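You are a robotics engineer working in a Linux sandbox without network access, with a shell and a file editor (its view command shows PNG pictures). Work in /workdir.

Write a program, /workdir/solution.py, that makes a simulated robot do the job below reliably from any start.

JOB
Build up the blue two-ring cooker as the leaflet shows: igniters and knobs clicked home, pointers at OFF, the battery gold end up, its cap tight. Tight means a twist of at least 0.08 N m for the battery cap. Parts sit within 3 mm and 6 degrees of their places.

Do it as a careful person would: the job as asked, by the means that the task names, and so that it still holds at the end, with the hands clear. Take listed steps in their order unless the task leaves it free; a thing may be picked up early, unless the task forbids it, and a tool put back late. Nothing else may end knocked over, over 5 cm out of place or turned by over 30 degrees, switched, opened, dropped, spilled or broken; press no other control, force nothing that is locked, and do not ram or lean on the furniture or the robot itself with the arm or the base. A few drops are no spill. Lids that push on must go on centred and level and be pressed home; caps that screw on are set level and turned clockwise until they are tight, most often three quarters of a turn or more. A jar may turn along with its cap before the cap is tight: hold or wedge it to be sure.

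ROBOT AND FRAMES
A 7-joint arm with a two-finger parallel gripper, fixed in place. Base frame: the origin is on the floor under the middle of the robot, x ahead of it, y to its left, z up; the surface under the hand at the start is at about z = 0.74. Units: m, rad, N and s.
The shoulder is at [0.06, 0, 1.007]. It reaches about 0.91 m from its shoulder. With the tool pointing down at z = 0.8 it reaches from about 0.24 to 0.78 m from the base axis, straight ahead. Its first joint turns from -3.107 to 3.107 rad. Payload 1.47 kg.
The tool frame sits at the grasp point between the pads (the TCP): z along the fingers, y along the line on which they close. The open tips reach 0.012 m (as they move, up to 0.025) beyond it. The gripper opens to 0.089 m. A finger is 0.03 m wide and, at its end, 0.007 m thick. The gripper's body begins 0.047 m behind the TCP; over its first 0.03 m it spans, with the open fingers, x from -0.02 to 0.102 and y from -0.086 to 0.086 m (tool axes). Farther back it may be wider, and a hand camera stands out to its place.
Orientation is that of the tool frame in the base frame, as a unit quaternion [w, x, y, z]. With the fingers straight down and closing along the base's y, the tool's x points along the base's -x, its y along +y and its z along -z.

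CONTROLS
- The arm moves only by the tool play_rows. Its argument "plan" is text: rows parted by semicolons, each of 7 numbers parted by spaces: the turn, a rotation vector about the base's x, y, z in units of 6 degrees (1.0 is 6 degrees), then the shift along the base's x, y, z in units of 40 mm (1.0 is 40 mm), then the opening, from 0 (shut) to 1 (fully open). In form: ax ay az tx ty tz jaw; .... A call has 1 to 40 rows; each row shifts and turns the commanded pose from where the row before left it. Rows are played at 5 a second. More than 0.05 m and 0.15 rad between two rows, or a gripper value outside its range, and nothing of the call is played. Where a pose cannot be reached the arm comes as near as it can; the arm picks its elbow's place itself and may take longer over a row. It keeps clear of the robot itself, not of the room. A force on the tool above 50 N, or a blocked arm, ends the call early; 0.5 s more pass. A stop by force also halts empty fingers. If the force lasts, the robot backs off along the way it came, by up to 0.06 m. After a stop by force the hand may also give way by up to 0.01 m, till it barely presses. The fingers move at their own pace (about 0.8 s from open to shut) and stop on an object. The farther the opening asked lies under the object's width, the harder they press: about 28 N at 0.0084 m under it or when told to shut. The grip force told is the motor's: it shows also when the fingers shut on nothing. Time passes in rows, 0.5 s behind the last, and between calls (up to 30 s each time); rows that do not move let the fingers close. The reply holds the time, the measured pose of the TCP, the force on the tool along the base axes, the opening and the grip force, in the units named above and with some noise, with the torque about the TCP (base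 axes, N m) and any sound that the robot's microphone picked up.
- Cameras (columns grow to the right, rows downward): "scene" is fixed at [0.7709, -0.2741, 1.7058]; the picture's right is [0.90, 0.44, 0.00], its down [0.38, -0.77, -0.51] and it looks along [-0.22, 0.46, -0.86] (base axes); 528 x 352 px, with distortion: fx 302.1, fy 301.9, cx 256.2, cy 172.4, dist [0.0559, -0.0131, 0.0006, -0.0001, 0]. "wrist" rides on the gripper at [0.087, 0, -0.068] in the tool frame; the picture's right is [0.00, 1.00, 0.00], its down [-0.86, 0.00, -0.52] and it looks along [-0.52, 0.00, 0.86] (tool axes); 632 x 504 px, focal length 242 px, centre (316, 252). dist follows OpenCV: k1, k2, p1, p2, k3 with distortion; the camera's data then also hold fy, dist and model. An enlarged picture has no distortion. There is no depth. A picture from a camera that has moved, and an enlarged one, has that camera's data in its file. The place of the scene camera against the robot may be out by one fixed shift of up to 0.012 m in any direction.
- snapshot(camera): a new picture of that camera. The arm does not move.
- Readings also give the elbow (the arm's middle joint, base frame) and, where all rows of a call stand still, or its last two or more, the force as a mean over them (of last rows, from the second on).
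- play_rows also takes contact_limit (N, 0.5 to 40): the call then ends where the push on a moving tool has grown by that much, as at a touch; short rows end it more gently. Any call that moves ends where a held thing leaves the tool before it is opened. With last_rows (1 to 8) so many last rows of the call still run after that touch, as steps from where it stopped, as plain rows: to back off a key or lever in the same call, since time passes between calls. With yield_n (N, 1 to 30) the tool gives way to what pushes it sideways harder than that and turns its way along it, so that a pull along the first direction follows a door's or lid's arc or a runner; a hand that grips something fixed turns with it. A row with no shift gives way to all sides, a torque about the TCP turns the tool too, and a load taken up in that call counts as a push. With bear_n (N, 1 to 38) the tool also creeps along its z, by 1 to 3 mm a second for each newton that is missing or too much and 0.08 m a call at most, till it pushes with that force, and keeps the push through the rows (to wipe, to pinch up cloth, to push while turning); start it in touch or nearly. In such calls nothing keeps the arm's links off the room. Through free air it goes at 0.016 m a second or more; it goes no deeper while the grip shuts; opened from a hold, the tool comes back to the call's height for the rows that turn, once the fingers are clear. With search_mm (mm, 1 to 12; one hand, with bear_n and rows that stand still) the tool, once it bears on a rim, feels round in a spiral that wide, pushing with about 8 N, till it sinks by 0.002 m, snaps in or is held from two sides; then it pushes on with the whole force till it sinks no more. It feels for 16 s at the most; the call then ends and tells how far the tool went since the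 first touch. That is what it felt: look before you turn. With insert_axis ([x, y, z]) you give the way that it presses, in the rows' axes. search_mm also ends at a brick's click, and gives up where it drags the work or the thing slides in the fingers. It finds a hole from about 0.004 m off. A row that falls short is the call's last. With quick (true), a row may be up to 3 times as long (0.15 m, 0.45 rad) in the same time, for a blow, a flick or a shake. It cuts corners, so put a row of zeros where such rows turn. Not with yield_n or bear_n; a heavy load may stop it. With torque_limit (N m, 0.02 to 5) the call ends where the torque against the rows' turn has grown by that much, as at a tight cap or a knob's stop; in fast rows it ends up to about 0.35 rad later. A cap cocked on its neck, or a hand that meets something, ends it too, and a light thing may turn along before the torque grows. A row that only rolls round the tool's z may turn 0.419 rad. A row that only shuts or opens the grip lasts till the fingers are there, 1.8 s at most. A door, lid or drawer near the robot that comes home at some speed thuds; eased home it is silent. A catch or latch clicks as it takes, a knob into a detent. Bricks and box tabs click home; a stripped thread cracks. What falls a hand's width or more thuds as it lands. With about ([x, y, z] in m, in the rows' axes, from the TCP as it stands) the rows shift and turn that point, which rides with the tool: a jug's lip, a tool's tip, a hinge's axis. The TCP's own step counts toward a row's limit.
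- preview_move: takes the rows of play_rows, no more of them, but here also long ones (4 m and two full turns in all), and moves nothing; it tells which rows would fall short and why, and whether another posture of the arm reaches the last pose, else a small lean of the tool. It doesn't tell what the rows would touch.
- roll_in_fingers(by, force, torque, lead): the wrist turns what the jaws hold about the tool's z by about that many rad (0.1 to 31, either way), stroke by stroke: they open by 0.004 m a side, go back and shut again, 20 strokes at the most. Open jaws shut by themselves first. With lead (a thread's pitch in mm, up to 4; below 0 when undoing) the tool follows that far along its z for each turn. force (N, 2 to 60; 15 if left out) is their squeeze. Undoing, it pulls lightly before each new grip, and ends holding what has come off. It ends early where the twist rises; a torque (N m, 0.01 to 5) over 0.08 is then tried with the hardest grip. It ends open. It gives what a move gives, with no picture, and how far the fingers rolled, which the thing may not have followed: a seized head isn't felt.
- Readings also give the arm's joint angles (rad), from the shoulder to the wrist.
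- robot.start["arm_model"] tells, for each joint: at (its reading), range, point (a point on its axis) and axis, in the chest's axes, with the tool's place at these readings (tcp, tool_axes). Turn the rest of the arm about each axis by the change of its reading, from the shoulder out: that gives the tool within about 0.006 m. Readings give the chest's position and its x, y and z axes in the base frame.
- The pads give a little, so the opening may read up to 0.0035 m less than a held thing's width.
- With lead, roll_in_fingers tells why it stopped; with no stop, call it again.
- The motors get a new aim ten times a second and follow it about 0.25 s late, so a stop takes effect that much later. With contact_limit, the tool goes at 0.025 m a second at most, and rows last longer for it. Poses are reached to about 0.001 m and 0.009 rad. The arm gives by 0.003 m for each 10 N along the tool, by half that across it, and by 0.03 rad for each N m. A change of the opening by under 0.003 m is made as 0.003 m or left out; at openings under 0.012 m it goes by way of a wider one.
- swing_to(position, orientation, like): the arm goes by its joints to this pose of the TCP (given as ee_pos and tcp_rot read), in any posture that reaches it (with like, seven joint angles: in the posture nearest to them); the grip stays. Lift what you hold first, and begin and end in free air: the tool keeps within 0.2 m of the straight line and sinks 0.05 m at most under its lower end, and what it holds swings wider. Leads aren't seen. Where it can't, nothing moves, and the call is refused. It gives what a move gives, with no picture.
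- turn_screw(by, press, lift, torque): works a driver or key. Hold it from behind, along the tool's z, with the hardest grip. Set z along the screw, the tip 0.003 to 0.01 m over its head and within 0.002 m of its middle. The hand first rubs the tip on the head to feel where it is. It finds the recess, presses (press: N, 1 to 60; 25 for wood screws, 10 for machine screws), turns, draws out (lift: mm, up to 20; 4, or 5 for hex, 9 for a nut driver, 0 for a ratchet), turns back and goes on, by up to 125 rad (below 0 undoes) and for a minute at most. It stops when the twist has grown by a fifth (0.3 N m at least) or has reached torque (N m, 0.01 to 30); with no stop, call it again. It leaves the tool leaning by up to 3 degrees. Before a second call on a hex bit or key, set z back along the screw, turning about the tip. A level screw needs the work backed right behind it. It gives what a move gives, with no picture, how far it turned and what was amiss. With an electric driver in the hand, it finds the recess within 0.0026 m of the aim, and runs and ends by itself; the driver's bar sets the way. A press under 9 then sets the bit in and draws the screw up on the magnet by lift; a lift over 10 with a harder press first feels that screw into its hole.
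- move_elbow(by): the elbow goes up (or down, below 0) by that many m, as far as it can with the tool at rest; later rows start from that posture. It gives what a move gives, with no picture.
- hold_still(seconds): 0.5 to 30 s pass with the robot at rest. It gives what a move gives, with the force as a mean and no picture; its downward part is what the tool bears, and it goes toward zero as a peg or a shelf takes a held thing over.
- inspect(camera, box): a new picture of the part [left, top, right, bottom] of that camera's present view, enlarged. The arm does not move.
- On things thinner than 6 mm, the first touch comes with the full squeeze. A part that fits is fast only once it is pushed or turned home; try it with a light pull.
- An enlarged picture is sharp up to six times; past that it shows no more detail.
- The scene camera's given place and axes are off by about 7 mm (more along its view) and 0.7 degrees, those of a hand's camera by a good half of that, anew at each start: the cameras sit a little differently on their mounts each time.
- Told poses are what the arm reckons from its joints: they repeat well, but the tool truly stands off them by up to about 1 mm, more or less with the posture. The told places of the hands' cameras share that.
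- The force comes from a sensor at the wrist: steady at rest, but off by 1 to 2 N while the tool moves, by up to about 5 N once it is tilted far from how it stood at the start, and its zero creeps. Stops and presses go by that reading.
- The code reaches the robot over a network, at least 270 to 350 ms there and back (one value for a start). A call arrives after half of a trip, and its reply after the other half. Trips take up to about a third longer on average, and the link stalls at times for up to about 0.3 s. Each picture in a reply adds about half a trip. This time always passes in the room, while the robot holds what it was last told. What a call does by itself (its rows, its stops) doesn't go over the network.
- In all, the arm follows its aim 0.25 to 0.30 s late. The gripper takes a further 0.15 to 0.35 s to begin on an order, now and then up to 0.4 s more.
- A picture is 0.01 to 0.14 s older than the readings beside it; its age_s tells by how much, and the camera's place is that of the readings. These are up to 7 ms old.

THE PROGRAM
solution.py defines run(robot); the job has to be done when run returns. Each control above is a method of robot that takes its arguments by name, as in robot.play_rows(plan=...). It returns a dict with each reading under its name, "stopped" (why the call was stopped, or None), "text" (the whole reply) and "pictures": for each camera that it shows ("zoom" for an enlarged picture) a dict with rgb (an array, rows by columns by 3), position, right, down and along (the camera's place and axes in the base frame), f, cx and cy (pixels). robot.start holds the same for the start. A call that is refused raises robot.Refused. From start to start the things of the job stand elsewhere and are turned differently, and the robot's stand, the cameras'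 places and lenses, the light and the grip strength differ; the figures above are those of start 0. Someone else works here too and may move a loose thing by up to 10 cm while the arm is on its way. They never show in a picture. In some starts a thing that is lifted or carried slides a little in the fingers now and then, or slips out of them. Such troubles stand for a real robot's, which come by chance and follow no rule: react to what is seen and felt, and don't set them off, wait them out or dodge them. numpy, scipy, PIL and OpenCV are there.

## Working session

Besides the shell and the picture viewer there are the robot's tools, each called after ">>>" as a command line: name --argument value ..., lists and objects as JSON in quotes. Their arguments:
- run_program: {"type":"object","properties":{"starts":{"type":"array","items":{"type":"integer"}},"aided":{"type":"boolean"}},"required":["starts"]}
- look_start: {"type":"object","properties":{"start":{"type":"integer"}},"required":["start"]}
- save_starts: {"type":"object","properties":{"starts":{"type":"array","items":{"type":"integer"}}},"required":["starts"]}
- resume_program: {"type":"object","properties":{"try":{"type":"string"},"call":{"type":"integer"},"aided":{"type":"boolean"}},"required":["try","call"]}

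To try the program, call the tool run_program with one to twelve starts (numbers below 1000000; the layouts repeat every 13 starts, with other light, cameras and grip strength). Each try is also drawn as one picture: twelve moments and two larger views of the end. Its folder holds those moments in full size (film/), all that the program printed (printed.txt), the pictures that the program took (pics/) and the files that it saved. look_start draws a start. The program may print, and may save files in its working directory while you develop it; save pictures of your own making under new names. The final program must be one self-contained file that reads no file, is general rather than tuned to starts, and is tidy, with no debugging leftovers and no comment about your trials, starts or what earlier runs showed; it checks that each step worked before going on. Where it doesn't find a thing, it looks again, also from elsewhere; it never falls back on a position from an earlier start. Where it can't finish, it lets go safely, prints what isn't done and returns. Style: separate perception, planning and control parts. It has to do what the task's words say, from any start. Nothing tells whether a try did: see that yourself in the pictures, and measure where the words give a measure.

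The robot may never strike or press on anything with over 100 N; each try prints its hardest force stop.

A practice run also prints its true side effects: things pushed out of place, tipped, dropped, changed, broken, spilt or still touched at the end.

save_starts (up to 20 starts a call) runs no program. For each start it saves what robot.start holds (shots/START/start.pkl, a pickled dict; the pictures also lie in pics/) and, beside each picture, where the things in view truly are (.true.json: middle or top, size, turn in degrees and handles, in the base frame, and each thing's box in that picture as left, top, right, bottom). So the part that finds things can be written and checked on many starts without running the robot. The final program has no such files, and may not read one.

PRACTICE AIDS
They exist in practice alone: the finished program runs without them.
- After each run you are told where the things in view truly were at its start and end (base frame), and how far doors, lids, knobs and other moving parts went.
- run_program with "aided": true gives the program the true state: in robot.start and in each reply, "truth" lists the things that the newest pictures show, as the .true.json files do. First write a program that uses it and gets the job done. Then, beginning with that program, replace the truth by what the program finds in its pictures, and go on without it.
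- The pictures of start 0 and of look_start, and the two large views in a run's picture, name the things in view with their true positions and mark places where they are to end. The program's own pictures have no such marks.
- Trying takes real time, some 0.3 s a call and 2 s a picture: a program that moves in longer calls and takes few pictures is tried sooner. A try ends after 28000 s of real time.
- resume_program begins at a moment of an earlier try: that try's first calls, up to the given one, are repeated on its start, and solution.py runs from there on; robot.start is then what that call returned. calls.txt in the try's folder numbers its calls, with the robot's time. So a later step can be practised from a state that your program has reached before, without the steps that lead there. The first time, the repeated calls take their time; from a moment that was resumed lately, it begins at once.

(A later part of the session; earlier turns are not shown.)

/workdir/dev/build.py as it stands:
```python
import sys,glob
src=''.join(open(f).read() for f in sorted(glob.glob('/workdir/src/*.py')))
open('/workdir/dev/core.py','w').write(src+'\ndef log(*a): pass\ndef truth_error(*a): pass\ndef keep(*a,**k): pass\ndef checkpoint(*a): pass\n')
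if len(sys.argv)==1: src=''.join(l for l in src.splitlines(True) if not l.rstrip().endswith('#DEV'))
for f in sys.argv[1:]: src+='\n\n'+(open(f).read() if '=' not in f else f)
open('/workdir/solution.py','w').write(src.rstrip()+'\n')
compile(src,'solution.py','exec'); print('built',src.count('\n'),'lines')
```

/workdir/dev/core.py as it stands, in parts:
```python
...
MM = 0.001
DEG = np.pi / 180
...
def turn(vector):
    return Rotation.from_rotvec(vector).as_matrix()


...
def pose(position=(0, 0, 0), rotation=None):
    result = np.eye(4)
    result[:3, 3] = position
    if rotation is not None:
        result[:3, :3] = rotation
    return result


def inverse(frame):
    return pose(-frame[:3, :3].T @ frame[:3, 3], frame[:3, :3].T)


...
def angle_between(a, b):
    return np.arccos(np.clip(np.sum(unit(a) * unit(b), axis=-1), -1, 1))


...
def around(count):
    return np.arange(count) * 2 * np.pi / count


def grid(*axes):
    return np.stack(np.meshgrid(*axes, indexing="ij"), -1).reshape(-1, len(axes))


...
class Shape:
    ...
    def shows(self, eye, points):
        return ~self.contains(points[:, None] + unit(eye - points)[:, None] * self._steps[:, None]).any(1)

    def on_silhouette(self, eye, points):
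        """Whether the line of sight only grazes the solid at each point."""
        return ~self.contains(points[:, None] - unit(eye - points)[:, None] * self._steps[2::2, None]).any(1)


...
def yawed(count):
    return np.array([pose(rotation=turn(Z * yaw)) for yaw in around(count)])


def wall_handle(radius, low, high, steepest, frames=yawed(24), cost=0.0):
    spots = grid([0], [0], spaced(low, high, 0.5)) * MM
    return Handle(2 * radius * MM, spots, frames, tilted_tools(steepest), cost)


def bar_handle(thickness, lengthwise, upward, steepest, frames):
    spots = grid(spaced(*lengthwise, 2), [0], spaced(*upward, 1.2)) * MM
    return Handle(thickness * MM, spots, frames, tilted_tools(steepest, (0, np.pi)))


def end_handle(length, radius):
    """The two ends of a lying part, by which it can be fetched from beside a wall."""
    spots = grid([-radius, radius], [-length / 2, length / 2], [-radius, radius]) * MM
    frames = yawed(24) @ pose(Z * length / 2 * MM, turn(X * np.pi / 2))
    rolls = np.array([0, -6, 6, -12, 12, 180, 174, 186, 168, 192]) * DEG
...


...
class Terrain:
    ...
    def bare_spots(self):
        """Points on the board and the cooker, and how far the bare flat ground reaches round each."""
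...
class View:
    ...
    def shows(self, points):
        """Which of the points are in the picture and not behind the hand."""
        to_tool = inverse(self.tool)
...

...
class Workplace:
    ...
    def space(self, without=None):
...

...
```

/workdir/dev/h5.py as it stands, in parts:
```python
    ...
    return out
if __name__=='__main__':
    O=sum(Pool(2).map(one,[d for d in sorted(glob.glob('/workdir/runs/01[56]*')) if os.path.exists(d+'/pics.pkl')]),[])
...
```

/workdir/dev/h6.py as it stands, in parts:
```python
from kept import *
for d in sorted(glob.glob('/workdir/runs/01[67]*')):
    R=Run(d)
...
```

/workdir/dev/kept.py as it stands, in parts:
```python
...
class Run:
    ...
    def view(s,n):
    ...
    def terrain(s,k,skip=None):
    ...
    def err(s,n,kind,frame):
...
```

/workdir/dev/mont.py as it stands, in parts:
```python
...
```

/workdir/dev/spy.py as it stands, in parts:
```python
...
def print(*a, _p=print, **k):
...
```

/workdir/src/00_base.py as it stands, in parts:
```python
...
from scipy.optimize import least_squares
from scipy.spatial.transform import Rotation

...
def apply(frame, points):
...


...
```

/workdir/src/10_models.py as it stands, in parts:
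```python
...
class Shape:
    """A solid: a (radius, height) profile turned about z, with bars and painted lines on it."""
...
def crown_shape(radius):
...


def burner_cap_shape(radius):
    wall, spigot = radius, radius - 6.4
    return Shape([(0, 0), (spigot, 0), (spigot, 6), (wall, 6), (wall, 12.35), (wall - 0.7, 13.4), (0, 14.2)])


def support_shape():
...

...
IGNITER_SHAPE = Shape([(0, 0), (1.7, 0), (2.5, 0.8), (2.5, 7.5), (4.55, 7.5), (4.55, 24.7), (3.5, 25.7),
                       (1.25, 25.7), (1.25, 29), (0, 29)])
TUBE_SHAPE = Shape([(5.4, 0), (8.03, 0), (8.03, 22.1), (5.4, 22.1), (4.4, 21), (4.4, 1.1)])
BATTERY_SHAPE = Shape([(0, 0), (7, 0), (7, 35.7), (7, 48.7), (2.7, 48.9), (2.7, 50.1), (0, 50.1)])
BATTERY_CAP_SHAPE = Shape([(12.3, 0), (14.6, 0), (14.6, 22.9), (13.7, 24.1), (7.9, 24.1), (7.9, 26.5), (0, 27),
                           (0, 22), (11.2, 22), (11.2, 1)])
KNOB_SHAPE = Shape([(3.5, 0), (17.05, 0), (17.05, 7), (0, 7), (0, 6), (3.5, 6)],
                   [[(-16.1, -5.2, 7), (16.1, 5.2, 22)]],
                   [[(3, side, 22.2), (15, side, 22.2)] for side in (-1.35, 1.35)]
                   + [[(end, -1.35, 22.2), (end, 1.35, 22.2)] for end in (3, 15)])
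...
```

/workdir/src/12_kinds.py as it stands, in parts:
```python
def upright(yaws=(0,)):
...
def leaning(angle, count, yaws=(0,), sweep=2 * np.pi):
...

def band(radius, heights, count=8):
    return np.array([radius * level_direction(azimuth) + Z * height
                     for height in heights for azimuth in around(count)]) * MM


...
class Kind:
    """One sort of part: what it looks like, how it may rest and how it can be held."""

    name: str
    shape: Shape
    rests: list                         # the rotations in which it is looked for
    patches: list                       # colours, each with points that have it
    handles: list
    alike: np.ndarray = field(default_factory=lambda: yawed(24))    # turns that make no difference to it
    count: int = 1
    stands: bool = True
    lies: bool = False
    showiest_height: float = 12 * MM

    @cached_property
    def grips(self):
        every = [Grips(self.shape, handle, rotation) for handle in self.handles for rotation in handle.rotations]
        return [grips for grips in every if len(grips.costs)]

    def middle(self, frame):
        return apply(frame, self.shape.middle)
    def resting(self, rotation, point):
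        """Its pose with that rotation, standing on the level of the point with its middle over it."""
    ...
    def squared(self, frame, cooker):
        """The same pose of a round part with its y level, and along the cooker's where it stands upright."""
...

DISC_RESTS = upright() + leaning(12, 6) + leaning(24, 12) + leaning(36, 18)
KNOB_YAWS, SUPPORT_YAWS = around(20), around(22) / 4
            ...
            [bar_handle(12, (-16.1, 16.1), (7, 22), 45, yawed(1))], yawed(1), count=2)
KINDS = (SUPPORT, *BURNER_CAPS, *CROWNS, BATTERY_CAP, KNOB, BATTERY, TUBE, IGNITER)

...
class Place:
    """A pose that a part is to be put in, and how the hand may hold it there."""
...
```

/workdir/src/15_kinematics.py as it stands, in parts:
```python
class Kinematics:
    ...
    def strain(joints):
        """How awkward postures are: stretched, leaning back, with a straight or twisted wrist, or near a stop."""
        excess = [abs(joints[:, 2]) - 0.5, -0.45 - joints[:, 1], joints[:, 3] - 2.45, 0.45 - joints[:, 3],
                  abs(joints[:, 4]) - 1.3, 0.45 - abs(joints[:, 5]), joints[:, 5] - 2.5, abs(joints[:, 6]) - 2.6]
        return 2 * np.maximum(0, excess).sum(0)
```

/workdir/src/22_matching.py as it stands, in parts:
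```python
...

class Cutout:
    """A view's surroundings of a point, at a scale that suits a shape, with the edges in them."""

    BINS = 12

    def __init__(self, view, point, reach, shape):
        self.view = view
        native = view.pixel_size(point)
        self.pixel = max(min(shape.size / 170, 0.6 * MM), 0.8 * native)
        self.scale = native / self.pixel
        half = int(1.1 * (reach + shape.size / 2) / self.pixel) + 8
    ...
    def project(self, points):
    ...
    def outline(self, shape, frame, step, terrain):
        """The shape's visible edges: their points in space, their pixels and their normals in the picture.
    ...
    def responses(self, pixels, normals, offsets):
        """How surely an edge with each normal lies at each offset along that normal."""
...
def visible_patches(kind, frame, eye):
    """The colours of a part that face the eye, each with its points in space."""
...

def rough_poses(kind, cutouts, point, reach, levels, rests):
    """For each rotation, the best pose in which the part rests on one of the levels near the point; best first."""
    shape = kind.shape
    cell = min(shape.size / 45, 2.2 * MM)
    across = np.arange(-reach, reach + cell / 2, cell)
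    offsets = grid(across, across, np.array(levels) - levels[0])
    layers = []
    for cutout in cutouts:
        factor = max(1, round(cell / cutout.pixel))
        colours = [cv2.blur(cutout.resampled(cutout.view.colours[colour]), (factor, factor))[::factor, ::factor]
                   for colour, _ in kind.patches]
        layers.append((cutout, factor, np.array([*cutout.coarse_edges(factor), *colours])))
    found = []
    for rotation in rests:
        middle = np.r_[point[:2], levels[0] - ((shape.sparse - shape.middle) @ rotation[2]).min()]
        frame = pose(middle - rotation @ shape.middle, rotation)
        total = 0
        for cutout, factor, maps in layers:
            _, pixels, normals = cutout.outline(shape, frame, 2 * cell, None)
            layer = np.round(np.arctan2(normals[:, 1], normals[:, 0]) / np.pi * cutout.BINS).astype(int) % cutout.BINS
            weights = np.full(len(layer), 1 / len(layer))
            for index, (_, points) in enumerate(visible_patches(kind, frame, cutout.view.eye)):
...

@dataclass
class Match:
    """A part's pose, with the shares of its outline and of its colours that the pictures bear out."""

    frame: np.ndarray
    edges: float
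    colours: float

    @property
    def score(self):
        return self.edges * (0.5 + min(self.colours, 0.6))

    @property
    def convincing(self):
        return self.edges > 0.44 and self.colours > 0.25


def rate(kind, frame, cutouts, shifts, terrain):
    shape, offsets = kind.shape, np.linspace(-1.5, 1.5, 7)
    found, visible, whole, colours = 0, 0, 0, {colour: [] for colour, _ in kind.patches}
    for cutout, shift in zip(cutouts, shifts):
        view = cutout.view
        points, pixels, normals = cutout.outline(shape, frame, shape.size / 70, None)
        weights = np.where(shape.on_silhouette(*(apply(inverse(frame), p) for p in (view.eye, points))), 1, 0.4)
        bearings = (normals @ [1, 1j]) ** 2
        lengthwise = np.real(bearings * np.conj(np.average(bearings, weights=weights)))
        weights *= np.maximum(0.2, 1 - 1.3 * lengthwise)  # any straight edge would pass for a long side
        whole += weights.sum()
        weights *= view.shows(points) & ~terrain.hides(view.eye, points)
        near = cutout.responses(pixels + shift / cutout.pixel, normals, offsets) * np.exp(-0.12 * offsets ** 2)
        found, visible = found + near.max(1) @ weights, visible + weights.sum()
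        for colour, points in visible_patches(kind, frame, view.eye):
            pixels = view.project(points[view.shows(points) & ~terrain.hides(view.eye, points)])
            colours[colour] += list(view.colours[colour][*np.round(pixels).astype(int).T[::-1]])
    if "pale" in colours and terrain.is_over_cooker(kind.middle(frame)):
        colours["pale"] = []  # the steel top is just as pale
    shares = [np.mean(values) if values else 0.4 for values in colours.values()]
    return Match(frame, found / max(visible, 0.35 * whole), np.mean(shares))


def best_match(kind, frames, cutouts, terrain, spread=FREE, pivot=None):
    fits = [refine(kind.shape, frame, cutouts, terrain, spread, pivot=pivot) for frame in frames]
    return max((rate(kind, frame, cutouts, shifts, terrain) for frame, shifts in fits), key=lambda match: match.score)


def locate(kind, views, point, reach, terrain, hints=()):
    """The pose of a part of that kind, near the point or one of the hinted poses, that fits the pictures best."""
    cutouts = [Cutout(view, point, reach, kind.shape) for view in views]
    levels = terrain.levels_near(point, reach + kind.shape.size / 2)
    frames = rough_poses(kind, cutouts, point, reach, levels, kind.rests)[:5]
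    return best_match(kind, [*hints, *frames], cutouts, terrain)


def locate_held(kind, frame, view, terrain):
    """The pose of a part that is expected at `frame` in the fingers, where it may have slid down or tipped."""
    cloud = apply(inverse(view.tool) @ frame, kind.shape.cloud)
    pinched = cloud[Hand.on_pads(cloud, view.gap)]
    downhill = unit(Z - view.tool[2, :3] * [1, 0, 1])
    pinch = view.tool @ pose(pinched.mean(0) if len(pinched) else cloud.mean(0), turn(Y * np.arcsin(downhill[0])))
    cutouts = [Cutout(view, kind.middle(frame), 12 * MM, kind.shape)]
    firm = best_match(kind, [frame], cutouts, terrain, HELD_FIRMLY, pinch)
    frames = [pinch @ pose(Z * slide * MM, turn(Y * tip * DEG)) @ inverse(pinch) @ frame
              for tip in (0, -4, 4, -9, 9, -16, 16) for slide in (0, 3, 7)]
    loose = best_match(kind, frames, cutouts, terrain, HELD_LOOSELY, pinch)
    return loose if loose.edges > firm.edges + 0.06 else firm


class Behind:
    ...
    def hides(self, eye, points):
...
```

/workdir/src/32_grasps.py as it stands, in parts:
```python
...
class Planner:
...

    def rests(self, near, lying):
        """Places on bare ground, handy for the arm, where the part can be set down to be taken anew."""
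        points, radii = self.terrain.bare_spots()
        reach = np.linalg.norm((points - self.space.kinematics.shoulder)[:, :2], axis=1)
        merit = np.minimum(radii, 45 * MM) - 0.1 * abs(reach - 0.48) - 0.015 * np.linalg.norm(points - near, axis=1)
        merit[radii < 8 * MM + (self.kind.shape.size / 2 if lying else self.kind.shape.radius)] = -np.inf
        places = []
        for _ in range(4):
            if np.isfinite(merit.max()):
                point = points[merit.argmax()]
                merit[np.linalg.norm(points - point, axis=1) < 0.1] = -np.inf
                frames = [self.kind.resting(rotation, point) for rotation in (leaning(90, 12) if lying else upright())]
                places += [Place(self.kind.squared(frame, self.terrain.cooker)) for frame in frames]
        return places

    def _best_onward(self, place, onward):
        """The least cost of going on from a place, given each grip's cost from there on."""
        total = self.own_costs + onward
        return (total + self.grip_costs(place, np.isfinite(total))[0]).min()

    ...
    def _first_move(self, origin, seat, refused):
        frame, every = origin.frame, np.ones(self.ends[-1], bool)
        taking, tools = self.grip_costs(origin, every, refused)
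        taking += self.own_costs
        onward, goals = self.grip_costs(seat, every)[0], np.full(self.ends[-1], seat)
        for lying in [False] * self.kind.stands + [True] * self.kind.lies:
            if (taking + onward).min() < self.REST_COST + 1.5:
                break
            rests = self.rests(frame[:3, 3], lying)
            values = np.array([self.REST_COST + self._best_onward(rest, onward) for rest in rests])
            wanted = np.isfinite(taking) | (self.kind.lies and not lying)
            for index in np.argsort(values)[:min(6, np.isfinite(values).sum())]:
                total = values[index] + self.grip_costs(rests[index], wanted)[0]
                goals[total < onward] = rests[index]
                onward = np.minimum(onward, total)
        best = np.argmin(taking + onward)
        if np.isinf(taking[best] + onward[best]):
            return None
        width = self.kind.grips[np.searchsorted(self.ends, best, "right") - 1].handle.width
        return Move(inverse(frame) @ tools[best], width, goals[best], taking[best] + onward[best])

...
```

```bash
cd /workdir; cp -r src dev/src_017; cat > dev/sub.py <<'E'
def sub(p,*pairs):
    s=open('/workdir/src/'+p).read()
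    for a,b in pairs:
        assert s.count(a)==1,(p,a,s.count(a)); s=s.replace(a,b)
    open('/workdir/src/'+p,'w').write(s)
def between(p,a,b,new):
    s=open('/workdir/src/'+p).read(); i=s.index(a); j=s.index(b,i) if b else len(s)
    open('/workdir/src/'+p,'w').write(s[:i]+new+s[j:])
E
cd dev; python3 - <<'E'
from sub import *
sub('10_models.py',("    return Shape([(0, 0), (spigot, 0), (spigot, 6), (wall, 6), (wall, 12.35), (wall - 0.7, 13.4), (0, 14.2)])",
"    return Shape([(9.7, 0), (spigot, 0), (spigot, 6), (wall, 6), (wall, 12.35), (wall - 0.7, 13.4), (0, 14.2), (0, 6),\n                  (9.7, 6)])"))
sub('12_kinds.py',
('''def band(radius''','''def tipped(axis, angle, count):
    """A part turned over about one of its own axes, either way, and facing in `count` directions."""
    return [yaw @ turn(axis * side * angle * DEG) for side in (1, -1) for yaw in upright(around(count))]


def band(radius'''),
('''    handles: list
''','''    handles: list
    layovers: list                      # sets of rotations in which it can be set down, the seat's neighbour first
'''),
('''    stands: bool = True
    lies: bool = False
''',''))
between('12_kinds.py','DISC_RESTS =','KINDS = (','''STANDING, LYING = upright(), leaning(90, 12)
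KNOB_YAWS, SUPPORT_YAWS = around(20), around(22) / 4
DISC_RESTS = [rotation for angle, count in ((0, 1), (12, 6), (24, 12), (36, 18), (90, 30), (156, 12), (168, 6), (180, 1))
              for rotation in leaning(angle, count)]
KNOB_RESTS = (upright(KNOB_YAWS) + leaning(27, 10, KNOB_YAWS) + leaning(39, 14, KNOB_YAWS)
              + tipped(Y, 93.6, 20) + tipped(X, 128, 20) + leaning(180, 1, KNOB_YAWS))
SUPPORT_RESTS = upright(SUPPORT_YAWS) + leaning(8.5, 8, SUPPORT_YAWS) + leaning(18, 12, SUPPORT_YAWS[::2])
EITHER_END_UP = np.concatenate([yawed(24), yawed(24) @ pose(Z * TUBE_SHAPE.height, turn(Y * np.pi))])


def crown_kind(name, radius):
    patches = [("pale", np.r_[band(radius - 2.5, [18], 16), band(radius - 3.5, [5.9], 16)])]
    return Kind(name, crown_shape(radius), DISC_RESTS, patches, [wall_handle(radius, 5.9, 18, 142.5)], [STANDING, LYING])


def burner_cap_kind(name, radius):
    patches = [("dark", np.r_[band(radius - 3, [13.5], 16), band(radius - 9, [0], 16)])]
    return Kind(name, burner_cap_shape(radius), DISC_RESTS, patches, [wall_handle(radius, 6, 12.35, 142.5)],
                [STANDING, LYING])


IGNITER = Kind("igniter", IGNITER_SHAPE, STANDING + leaning(90, 36), [("pale", band(4.55, [11, 16, 21]))],
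               [wall_handle(4.55, 7.5, 24.7, 135), wall_handle(2.5, 0.8, 7.5, 135, cost=0.5), end_handle(25.7, 0.5)],
               [LYING], count=2, showiest_height=5 * MM)
TUBE = Kind("mixing tube", TUBE_SHAPE, STANDING + leaning(90, 18, sweep=np.pi),
            [("brass", np.r_[band(8.03, [4, 11, 18]), band(6.7, [0, 22.1])])],
            [wall_handle(8.03, 0, 22.1, 90, EITHER_END_UP), end_handle(22.1, 2.5)], [STANDING, LYING],
            EITHER_END_UP, count=2)
CROWNS = (crown_kind("large crown", 29), crown_kind("small crown", 22))
BURNER_CAPS = (burner_cap_kind("large burner cap", 29), burner_cap_kind("small burner cap", 22))
SUPPORT = Kind("pan support", support_shape(), SUPPORT_RESTS,
               [("dark", np.r_[band(70, [10], 20), band(45, [54.1], 4), band(62, [54.1], 4)])],
               [bar_handle(6, (34.6, 73.7), (43.2, 54.1), 60, yawed(4))], [upright(around(3) / 4)], yawed(4), count=2)
BATTERY = Kind("battery", BATTERY_SHAPE, STANDING + leaning(90, 40) + leaning(180, 1),
               [("green", band(7, [18, 24, 30])), ("brass", np.r_[band(7, [39, 45]), band(5, [48.8])])],
               [wall_handle(7, 0, 48.7, 135), end_handle(50.1, 1)], [STANDING, LYING], showiest_height=25 * MM)
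BATTERY_CAP = Kind("battery cap", BATTERY_CAP_SHAPE, STANDING + leaning(90, 30) + leaning(180, 1),
                   [("red", np.r_[band(14.6, [5, 12, 19]), band(11, [24.1])])],
                   [wall_handle(14.6, 0, 22.9, 135)], [STANDING, LYING])
KNOB = Kind("knob", KNOB_SHAPE, KNOB_RESTS,
            [("dark", np.r_[band(14, [0, 7], 12), np.array([(x, 0, 22) for x in (-13, -9, -5)]) * MM]),
             ("white", np.array([(x, 0, 22) for x in (6, 9, 12)]) * MM)],
            [bar_handle(12, (-16.1, 16.1), (7, 22), 127.5, yawed(1)), wall_handle(17.05, 0, 7, 142.5, cost=3)],
            [upright(around(4)), tipped(Y, 93.6, 6)], yawed(1), count=2)
''')
between('32_grasps.py','    def rests(self','    def _best_onward','''    def rests(self, near, rotations):
        """Places on bare ground, handy for the arm, where the part can be set down to be taken anew."""
        kind, places = self.kind, []
        points, radii = self.terrain.bare_spots()
        reach = np.linalg.norm((points - self.space.kinematics.shoulder)[:, :2], axis=1)
        merit = np.minimum(radii, 45 * MM) - 0.1 * abs(reach - 0.48) - 0.015 * np.linalg.norm(points - near, axis=1)
        footprint = np.linalg.norm((kind.shape.sparse - kind.shape.middle) @ rotations[0][:2].T, axis=1).max()
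        merit[radii < footprint + 8 * MM] = -np.inf
        for _ in range(4):
            if np.isfinite(merit.max()):
                point = points[merit.argmax()]
                merit[np.linalg.norm(points - point, axis=1) < 0.1] = -np.inf
                places += [Place(kind.squared(kind.resting(rotation, point), self.terrain.cooker)) for rotation in rotations]
        return places

''')
sub('32_grasps.py',("        for lying in [False] * self.kind.stands + [True] * self.kind.lies:","        for rotations in self.kind.layovers:"),
("self.rests(frame[:3, 3], lying)","self.rests(frame[:3, 3], rotations)"),
("(self.kind.lies and not lying)","(rotations is not self.kind.layovers[-1])"))
sub('22_matching.py',
('''    colours: float

    @property
    def score(self):
        return self.edges * (0.5 + min(self.colours, 0.6))
''','''    colours: float
    seen: float = 1.0                   # how much outline is in sight

    @property
    def score(self):
        return self.edges * (0.5 + min(self.colours, 0.6))

    @property
    def evidence(self):
        """What tells between poses of one part in the same pictures: the more of their edges it explains, the better."""
        return (self.edges - 0.2) * self.seen * (0.5 + min(self.colours, 0.6))
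'''),
("    return Match(frame, found / max(visible, 0.35 * whole), np.mean(shares))","    seen = max(visible, 0.35 * whole)\n    return Match(frame, found / seen, np.mean(shares), seen)"),
("    return max((rate(kind, frame, cutouts, shifts, terrain) for frame, shifts in fits), key=lambda match: match.score)",
 "    return max((rate(kind, frame, cutouts, shifts, terrain) for frame, shifts in fits), key=lambda match: match.evidence)"),
('''    frames = rough_poses(kind, cutouts, point, reach, levels, kind.rests)[:5]
    return best_match(kind, [*hints, *frames], cutouts, terrain)''','''    frames = rough_poses(kind, cutouts, point, reach, levels)
    other_way_up = [frame for frame in frames if frame[:3, 2] @ frames[0][:3, 2] < -0.5]
    return best_match(kind, [*hints, *frames[:5], *other_way_up[:2]], cutouts, terrain)'''),
("def rough_poses(kind, cutouts, point, reach, levels, rests):","def rough_poses(kind, cutouts, point, reach, levels):"),
("    for rotation in rests:","    for rotation in kind.rests:"),
('''    frames = [pinch @ pose(Z * slide * MM, turn(Y * tip * DEG)) @ inverse(pinch) @ frame
              for tip in (0, -4, 4, -9, 9, -16, 16) for slide in (0, 3, 7)]
''','''    frames = [pinch @ pose(np.array([across, 0, down]) * MM, turn(Y * tip * DEG)) @ inverse(pinch) @ frame
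              for across, down, tip in SLIDES]
'''),
('''

class Cutout:''','''# Slides in the fingers that are tried: across and down in millimetres, and a tip in degrees.
SLIDES = np.r_[grid([0], [-7, -3, 0, 3, 7], [-5, 0, 5]), grid([0], [0, 4], [-33, -25, -17, -10, 10, 17, 25, 33]),
               grid([-4, 4], [-3, 3], [0])]


class Cutout:'''))
sub('15_kinematics.py',("0.45 - joints[:, 3],","0.65 - joints[:, 3],"))
E
cd ..; python3 dev/build.py; cd dev; cat > m1.py <<'E'
"""Re-runs the kept close-up measures with the present code."""
from kept import *
from multiprocessing import Pool
import collections
def one(d):
    R=Run(d); out=[]
    for k in R.kept:
        if k['tag']!='measure': continue
        kind=KINDS[k['kind']]
        if len(sys.argv)>2 and not any(a in kind.name for a in sys.argv[2:]): continue
        ns=sorted(m for m in R.pics if m<=k['n'])[-2:]; V=[R.view(m) for m in ns]; T=R.terrain(k,k['frame']); p=kind.middle(k['frame'])
        hints=[k['frame']]+([k['seat']] if k['seat'] is not None and np.linalg.norm(kind.middle(k['seat'])-p)<.025 else [])
        t0=time.time(); m=locate(kind,V,p,.01,T,hints)
        out.append((d[-2:],k['n'],kind.name,m.edges,m.colours,R.err(k['n'],kind,k['found']),R.err(k['n'],kind,m.frame),np.linalg.norm(kind.middle(m.frame)-kind.middle(k['found']))*1000,turn_diff(kind,m.frame,k['found']),time.time()-t0))
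    return out
def turn_diff(k,a,b):
    e=angle_between(a[:3,2],b[:3,2])
    if k is TUBE: e=min(e,np.pi-e)
    if k is KNOB: e=max(e,angle_between(a[:3,0],b[:3,0]))
    return e/DEG
if __name__=='__main__':
    O=sum(Pool(2).map(one,sorted(sum((glob.glob('/workdir/runs/'+p+'*') for p in sys.argv[1].split(',')),[])),1),[]); S=collections.defaultdict(list)
    for o in O:
        ok=o[6] and np.linalg.norm(np.array(o[6][1:o[6].index(']')].split(),float))<4; was=o[5] and np.linalg.norm(np.array(o[5][1:o[5].index(']')].split(),float))<4
        S[o[2],bool(ok)].append((o[3],o[4],o[9]))
        if (ok or was) and (o[7]>1.2 or o[8]>3) or not ok and o[3]>.33: print(*o[:3],'e%.2f c%.2f'%o[3:5],'old',o[5],'new',o[6],'d %.1f %.0f'%o[7:9])
    np.set_printoptions(precision=2)
    for k,v in sorted(S.items()): v=np.array(v); print(k,len(v),'edges',np.sort(v[:,0])[:3] if k[1] else np.sort(v[:,0])[-3:],'colours',np.sort(v[:,1])[:3],'%.1fs'%v[:,2].mean())
E
export OMP_NUM_THREADS=1 OPENBLAS_NUM_THREADS=1; time timeout 570 python3 m1.py 017 | sed 's/  */ /g'
```

```text
built 2095 lines
32 372 large burner cap e0.65 c0.68 old [-0.3 1. -5.4] t1/180 new [-0.3 1. -5.4] t1/180 d 0.0 0
32 402 large burner cap e0.72 c0.91 old [-0. 0.7 -4.7] t0/180 new [-0. 0.7 -4.7] t0/180 d 0.0 0
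32 716 large burner cap e0.73 c0.41 old [ 0.2 0.8 -4.8] t0/180 new [ 0.2 0.8 -4.8] t0/180 d 0.0 0
37 208 igniter e0.41 c0.57 old [ 99.3 -359.1 -72.6] t90/0 new [ 99.3 -359.1 -72.6] t90/0 d 0.0 0
37 214 igniter e0.40 c0.58 old [ 99.3 -359.2 -72.6] t91/0 new [ 99.3 -359.2 -72.6] t91/0 d 0.0 0
37 229 igniter e0.40 c0.55 old [ 99.2 -359. -72.3] t90/0 new [ 99.2 -359. -72.3] t90/0 d 0.0 0
('battery', True) 26 edges [0.61 0.62 0.68] colours [0.25 0.4 0.45] 0.5s
('battery cap', False) 2 edges [0.02 0.03] colours [0. 0.] 0.9s
('battery cap', True) 28 edges [0.61 0.64 0.65] colours [0.72 0.75 0.76] 0.9s
('igniter', False) 17 edges [0.4 0.4 0.41] colours [0. 0. 0.08] 0.6s
('igniter', True) 95 edges [0.47 0.47 0.48] colours [0.4 0.4 0.4] 0.6s
('knob', True) 72 edges [0.55 0.55 0.56] colours [0.59 0.66 0.67] 2.9s
('large burner cap', False) 5 edges [0.65 0.72 0.73] colours [0.08 0.12 0.41] 1.1s
('large burner cap', True) 34 edges [0.73 0.74 0.74] colours [0.22 0.28 0.28] 1.1s
('large crown', True) 25 edges [0.55 0.56 0.59] colours [0.4 0.4 0.4] 1.4s
('mixing tube', True) 53 edges [0.68 0.72 0.72] colours [0.35 0.58 0.6 ] 0.6s
('pan support', True) 75 edges [0.61 0.61 0.61] colours [0.53 0.54 0.6 ] 5.3s
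('small burner cap', True) 38 edges [0.7 0.73 0.73] colours [0.53 0.55 0.64] 1.1s
('small crown', True) 24 edges [0.57 0.6 0.61] colours [0.4 0.4 0.4] 1.4s
real	7m49.110s
user	15m18.448s
sys	0m1.251s
```

```bash
cd /workdir/dev; cat > f2.py <<'E'
from kept import *
from multiprocessing import Pool
def one(d):
    R=Run(d); out=[]
    for k in R.kept:
        kind=KINDS[k['kind']]
        if k['tag']!='measure' or not ('burner' in kind.name or 'crown' in kind.name): continue
        e=R.err(k['n'],kind,k['found'])
        if not e or np.linalg.norm(np.array(e[1:e.index(']')].split(),float))>7: continue
        ns=sorted(m for m in R.pics if m<=k['n'])[-2:]; V=[R.view(m) for m in ns]; T=R.terrain(k,k['frame']); p=kind.middle(k['found'])
        C=[Cutout(v,p,.01,kind.shape) for v in V]
        a=best_match(kind,[k['found']],C,T); b=best_match(kind,[k['found']@pose(Z*(.0184 if 'cap' in kind.name else .0239),turn(X*np.pi))],C,T)
        out.append((kind.name,e.endswith('180'),d[-2:],k['n'],a.edges,a.seen,b.edges,b.seen,(b.edges*b.seen-a.edges*a.seen)/(b.seen-a.seen),b.evidence/a.evidence,a.colours,b.colours))
    return out
if __name__=='__main__':
    O=sum(Pool(2).map(one,sorted(glob.glob('/workdir/runs/017*'))),[]); np.set_printoptions(precision=2)
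    for o in O:
        if o[1]: print(o[:4],np.array(o[4:]))
    for n in sorted({o[0] for o in O}):
        A=np.array([o[4:] for o in O if o[0]==n and not o[1]]); print(n,len(A),'\n min',A.min(0),'\n med',np.median(A,0),'\n max',A.max(0))
E
export OMP_NUM_THREADS=1 OPENBLAS_NUM_THREADS=1; python3 f2.py
```

```text
('large burner cap', True, '32', 372) [  0.65 828.61   0.63 855.29  -0.01   0.98   0.71   0.72]
('large burner cap', True, '32', 402) [  0.72 825.79   0.64 853.39  -1.63   0.88   0.91   0.88]
('large burner cap', True, '32', 716) [  0.73 813.37   0.65 840.69  -1.77   0.64   0.4    0.16]
large burner cap 34 
 min [  0.72 798.64   0.41 828.81  -9.88   0.39   0.22   0.15] 
 med [  0.76 825.04   0.48 853.97  -7.11   0.52   0.85   0.86] 
 max [  0.79 828.18   0.52 907.38  -1.52   0.63   0.96   0.98]
large crown 25 
 min [  0.54 919.15   0.34 766.2    1.23   0.24   0.4    0.4 ] 
 med [  0.66 977.79   0.41 843.36   2.02   0.41   0.4    0.4 ] 
 max [   0.74 1075.01    0.5   918.38    2.84    0.56    0.98    0.97]
small burner cap 38 
 min [  0.7  818.7    0.47 871.15  -3.8    0.54   0.52   0.69] 
 med [  0.77 820.35   0.51 872.15  -3.57   0.58   0.89   0.98] 
 max [  0.79 822.45   0.53 873.37  -3.27   0.62   0.99   1.  ]
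small crown 24 
 min [  0.57 894.6    0.33 738.29   0.98   0.31   0.4    0.4 ] 
 med [  0.68 967.08   0.5  867.16   2.06   0.53   0.42   0.41] 
 max [   0.73 1078.86    0.61  939.17    3.46    0.7     1.      1.  ]
```

```bash
cd /workdir/dev; python3 - <<'E'
from sub import *
between('22_matching.py','@dataclass\nclass Match:','    if "pale" in colours','''@dataclass
class Match:
    """A part's pose, with the shares of its outline and of its colours that the pictures bear out."""

    frame: np.ndarray
    edges: float
    colours: float
    evidence: float = 0.0               # the length of the pictures' edges that it explains, less what it misses

    @property
    def score(self):
        return self.edges * (0.5 + min(self.colours, 0.6))

    @property
    def convincing(self):
        return self.edges > 0.44 and self.colours > 0.25


def rate(kind, frame, cutouts, shifts, terrain):
    shape, offsets = kind.shape, np.linspace(-1.5, 1.5, 7)
    found, visible, whole, evidence, colours = 0, 0, 0, 0, {colour: [] for colour, _ in kind.patches}
    for cutout, shift in zip(cutouts, shifts):
        view = cutout.view
        points, pixels, normals = cutout.outline(shape, frame, shape.size / 70, None)
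        weights = np.where(shape.on_silhouette(*(apply(inverse(frame), p) for p in (view.eye, points))), 1, 0.4)
        bearings = (normals @ [1, 1j]) ** 2
        lengthwise = np.real(bearings * np.conj(np.average(bearings, weights=weights)))
        weights *= np.maximum(0.2, 1 - 1.3 * lengthwise)  # any straight edge would pass for a long side
        shown = view.shows(points) & ~terrain.hides(view.eye, points)
        near = (cutout.responses(pixels + shift / cutout.pixel, normals, offsets) * np.exp(-0.12 * offsets ** 2)).max(1)
        found, visible, whole = found + near @ (weights * shown), visible + weights @ shown, whole + weights.sum()
        crowding = np.exp(-cdist(pixels, pixels, "sqeuclidean") * (cutout.pixel * 70 / shape.size) ** 2).sum(1)
        evidence += (near - 0.2) @ (shown / crowding)
        for colour, points in visible_patches(kind, frame, view.eye):
            pixels = view.project(points[view.shows(points) & ~terrain.hides(view.eye, points)])
            colours[colour] += list(view.colours[colour][*np.round(pixels).astype(int).T[::-1]])
''')
sub('22_matching.py',("    seen = max(visible, 0.35 * whole)\n    return Match(frame, found / seen, np.mean(shares), seen)","    return Match(frame, found / max(visible, 0.35 * whole), np.mean(shares), evidence)"),
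("    return max((rate(kind, frame, cutouts, shifts, terrain) for frame, shifts in fits), key=lambda match: match.evidence)",
 "    matches = [rate(kind, frame, cutouts, shifts, terrain) for frame, shifts in fits]\n    return max(matches, key=lambda match: match.evidence * (1 + min(match.colours, 0.6)))"))
sub('00_base.py',("from scipy.spatial.transform","from scipy.spatial.distance import cdist\nfrom scipy.spatial.transform"))
E
python3 build.py; sed -i 's/a.edges,a.seen,b.edges,b.seen,(b.edges\*b.seen-a.edges\*a.seen)\/(b.seen-a.seen),/a.edges,a.evidence,b.edges,b.evidence,/' f2.py; export OMP_NUM_THREADS=1 OPENBLAS_NUM_THREADS=1; python3 f2.py
```

```text
built 2092 lines
('large burner cap', True, '32', 372) [  0.65 145.27   0.63 278.03   1.91   0.71   0.72]
('large burner cap', True, '32', 402) [  0.72 172.29   0.64 295.36   1.71   0.91   0.88]
('large burner cap', True, '32', 716) [  0.73 156.91   0.65 271.77   1.73   0.4    0.16]
large burner cap 34 
 min [  0.72 171.65   0.41  65.47   0.34   0.22   0.15] 
 med [  0.76 197.72   0.48  95.2    0.51   0.85   0.86] 
 max [  0.79 214.62   0.52 123.09   0.58   0.96   0.98]
large crown 25 
 min [  0.54 290.31   0.34  83.16   0.21   0.4    0.4 ] 
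 med [  0.66 378.01   0.41 117.41   0.32   0.4    0.4 ] 
 max [  0.74 448.27   0.5  155.54   0.46   0.98   0.97]
small burner cap 38 
 min [  0.7  184.15   0.47  86.95   0.47   0.52   0.69] 
 med [  0.77 218.83   0.51 116.41   0.54   0.89   0.98] 
 max [  0.79 228.49   0.53 131.12   0.6    0.99   1.  ]
small crown 24 
 min [  0.57 303.39   0.33  68.94   0.23   0.4    0.4 ] 
 med [  0.68 384.51   0.5  138.39   0.36   0.42   0.41] 
 max [  0.73 463.57   0.61 219.06   0.53   1.     1.  ]
```

```bash
cd /workdir; ls; ls dev dev/src 2>/dev/null; wc -l dev/src/* src/* 2>/dev/null
```

```text
dev
pics
runs
shots
solution.py
src
start0
dev:
a.png
b.png
build.py
cal.py
cams004.pkl
collect.py
core.py
data.py
dv.py
e1.py
e2.py
e3.py
e4.py
e5.py
e6.py
f2.py
fitdim.py
fith.py
geo.py
gt.pkl
h004.npy
h1.py
h2.py
h3.py
h4.py
h5.py
h6.py
kept.py
lib0.py
lint.py
m1.py
meas.py
mock.py
mont.py
ms.py
o1.py
o2.py
raw.py
rep.py
scenes.png
show.py
spy.py
src_017
sub.py
sum.py
sv.py
t1.pkl
t1.py
t10.py
t2.py
t3.py
t4.pkl
t4.py
t5.py
t6.py
t7.py
t8.py
t9.py
t_close.py
truth.py
wrists.png
wrists2.png
   130 src/00_base.py
   228 src/10_models.py
    78 src/11_grips.py
   156 src/12_kinds.py
    81 src/14_terrain.py
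    61 src/15_kinematics.py
   207 src/20_cameras.py
   278 src/22_matching.py
    65 src/30_space.py
   134 src/32_grasps.py
   173 src/40_control.py
   218 src/50_workplace.py
   199 src/55_handling.py
   107 src/60_job.py
  2115 total
```

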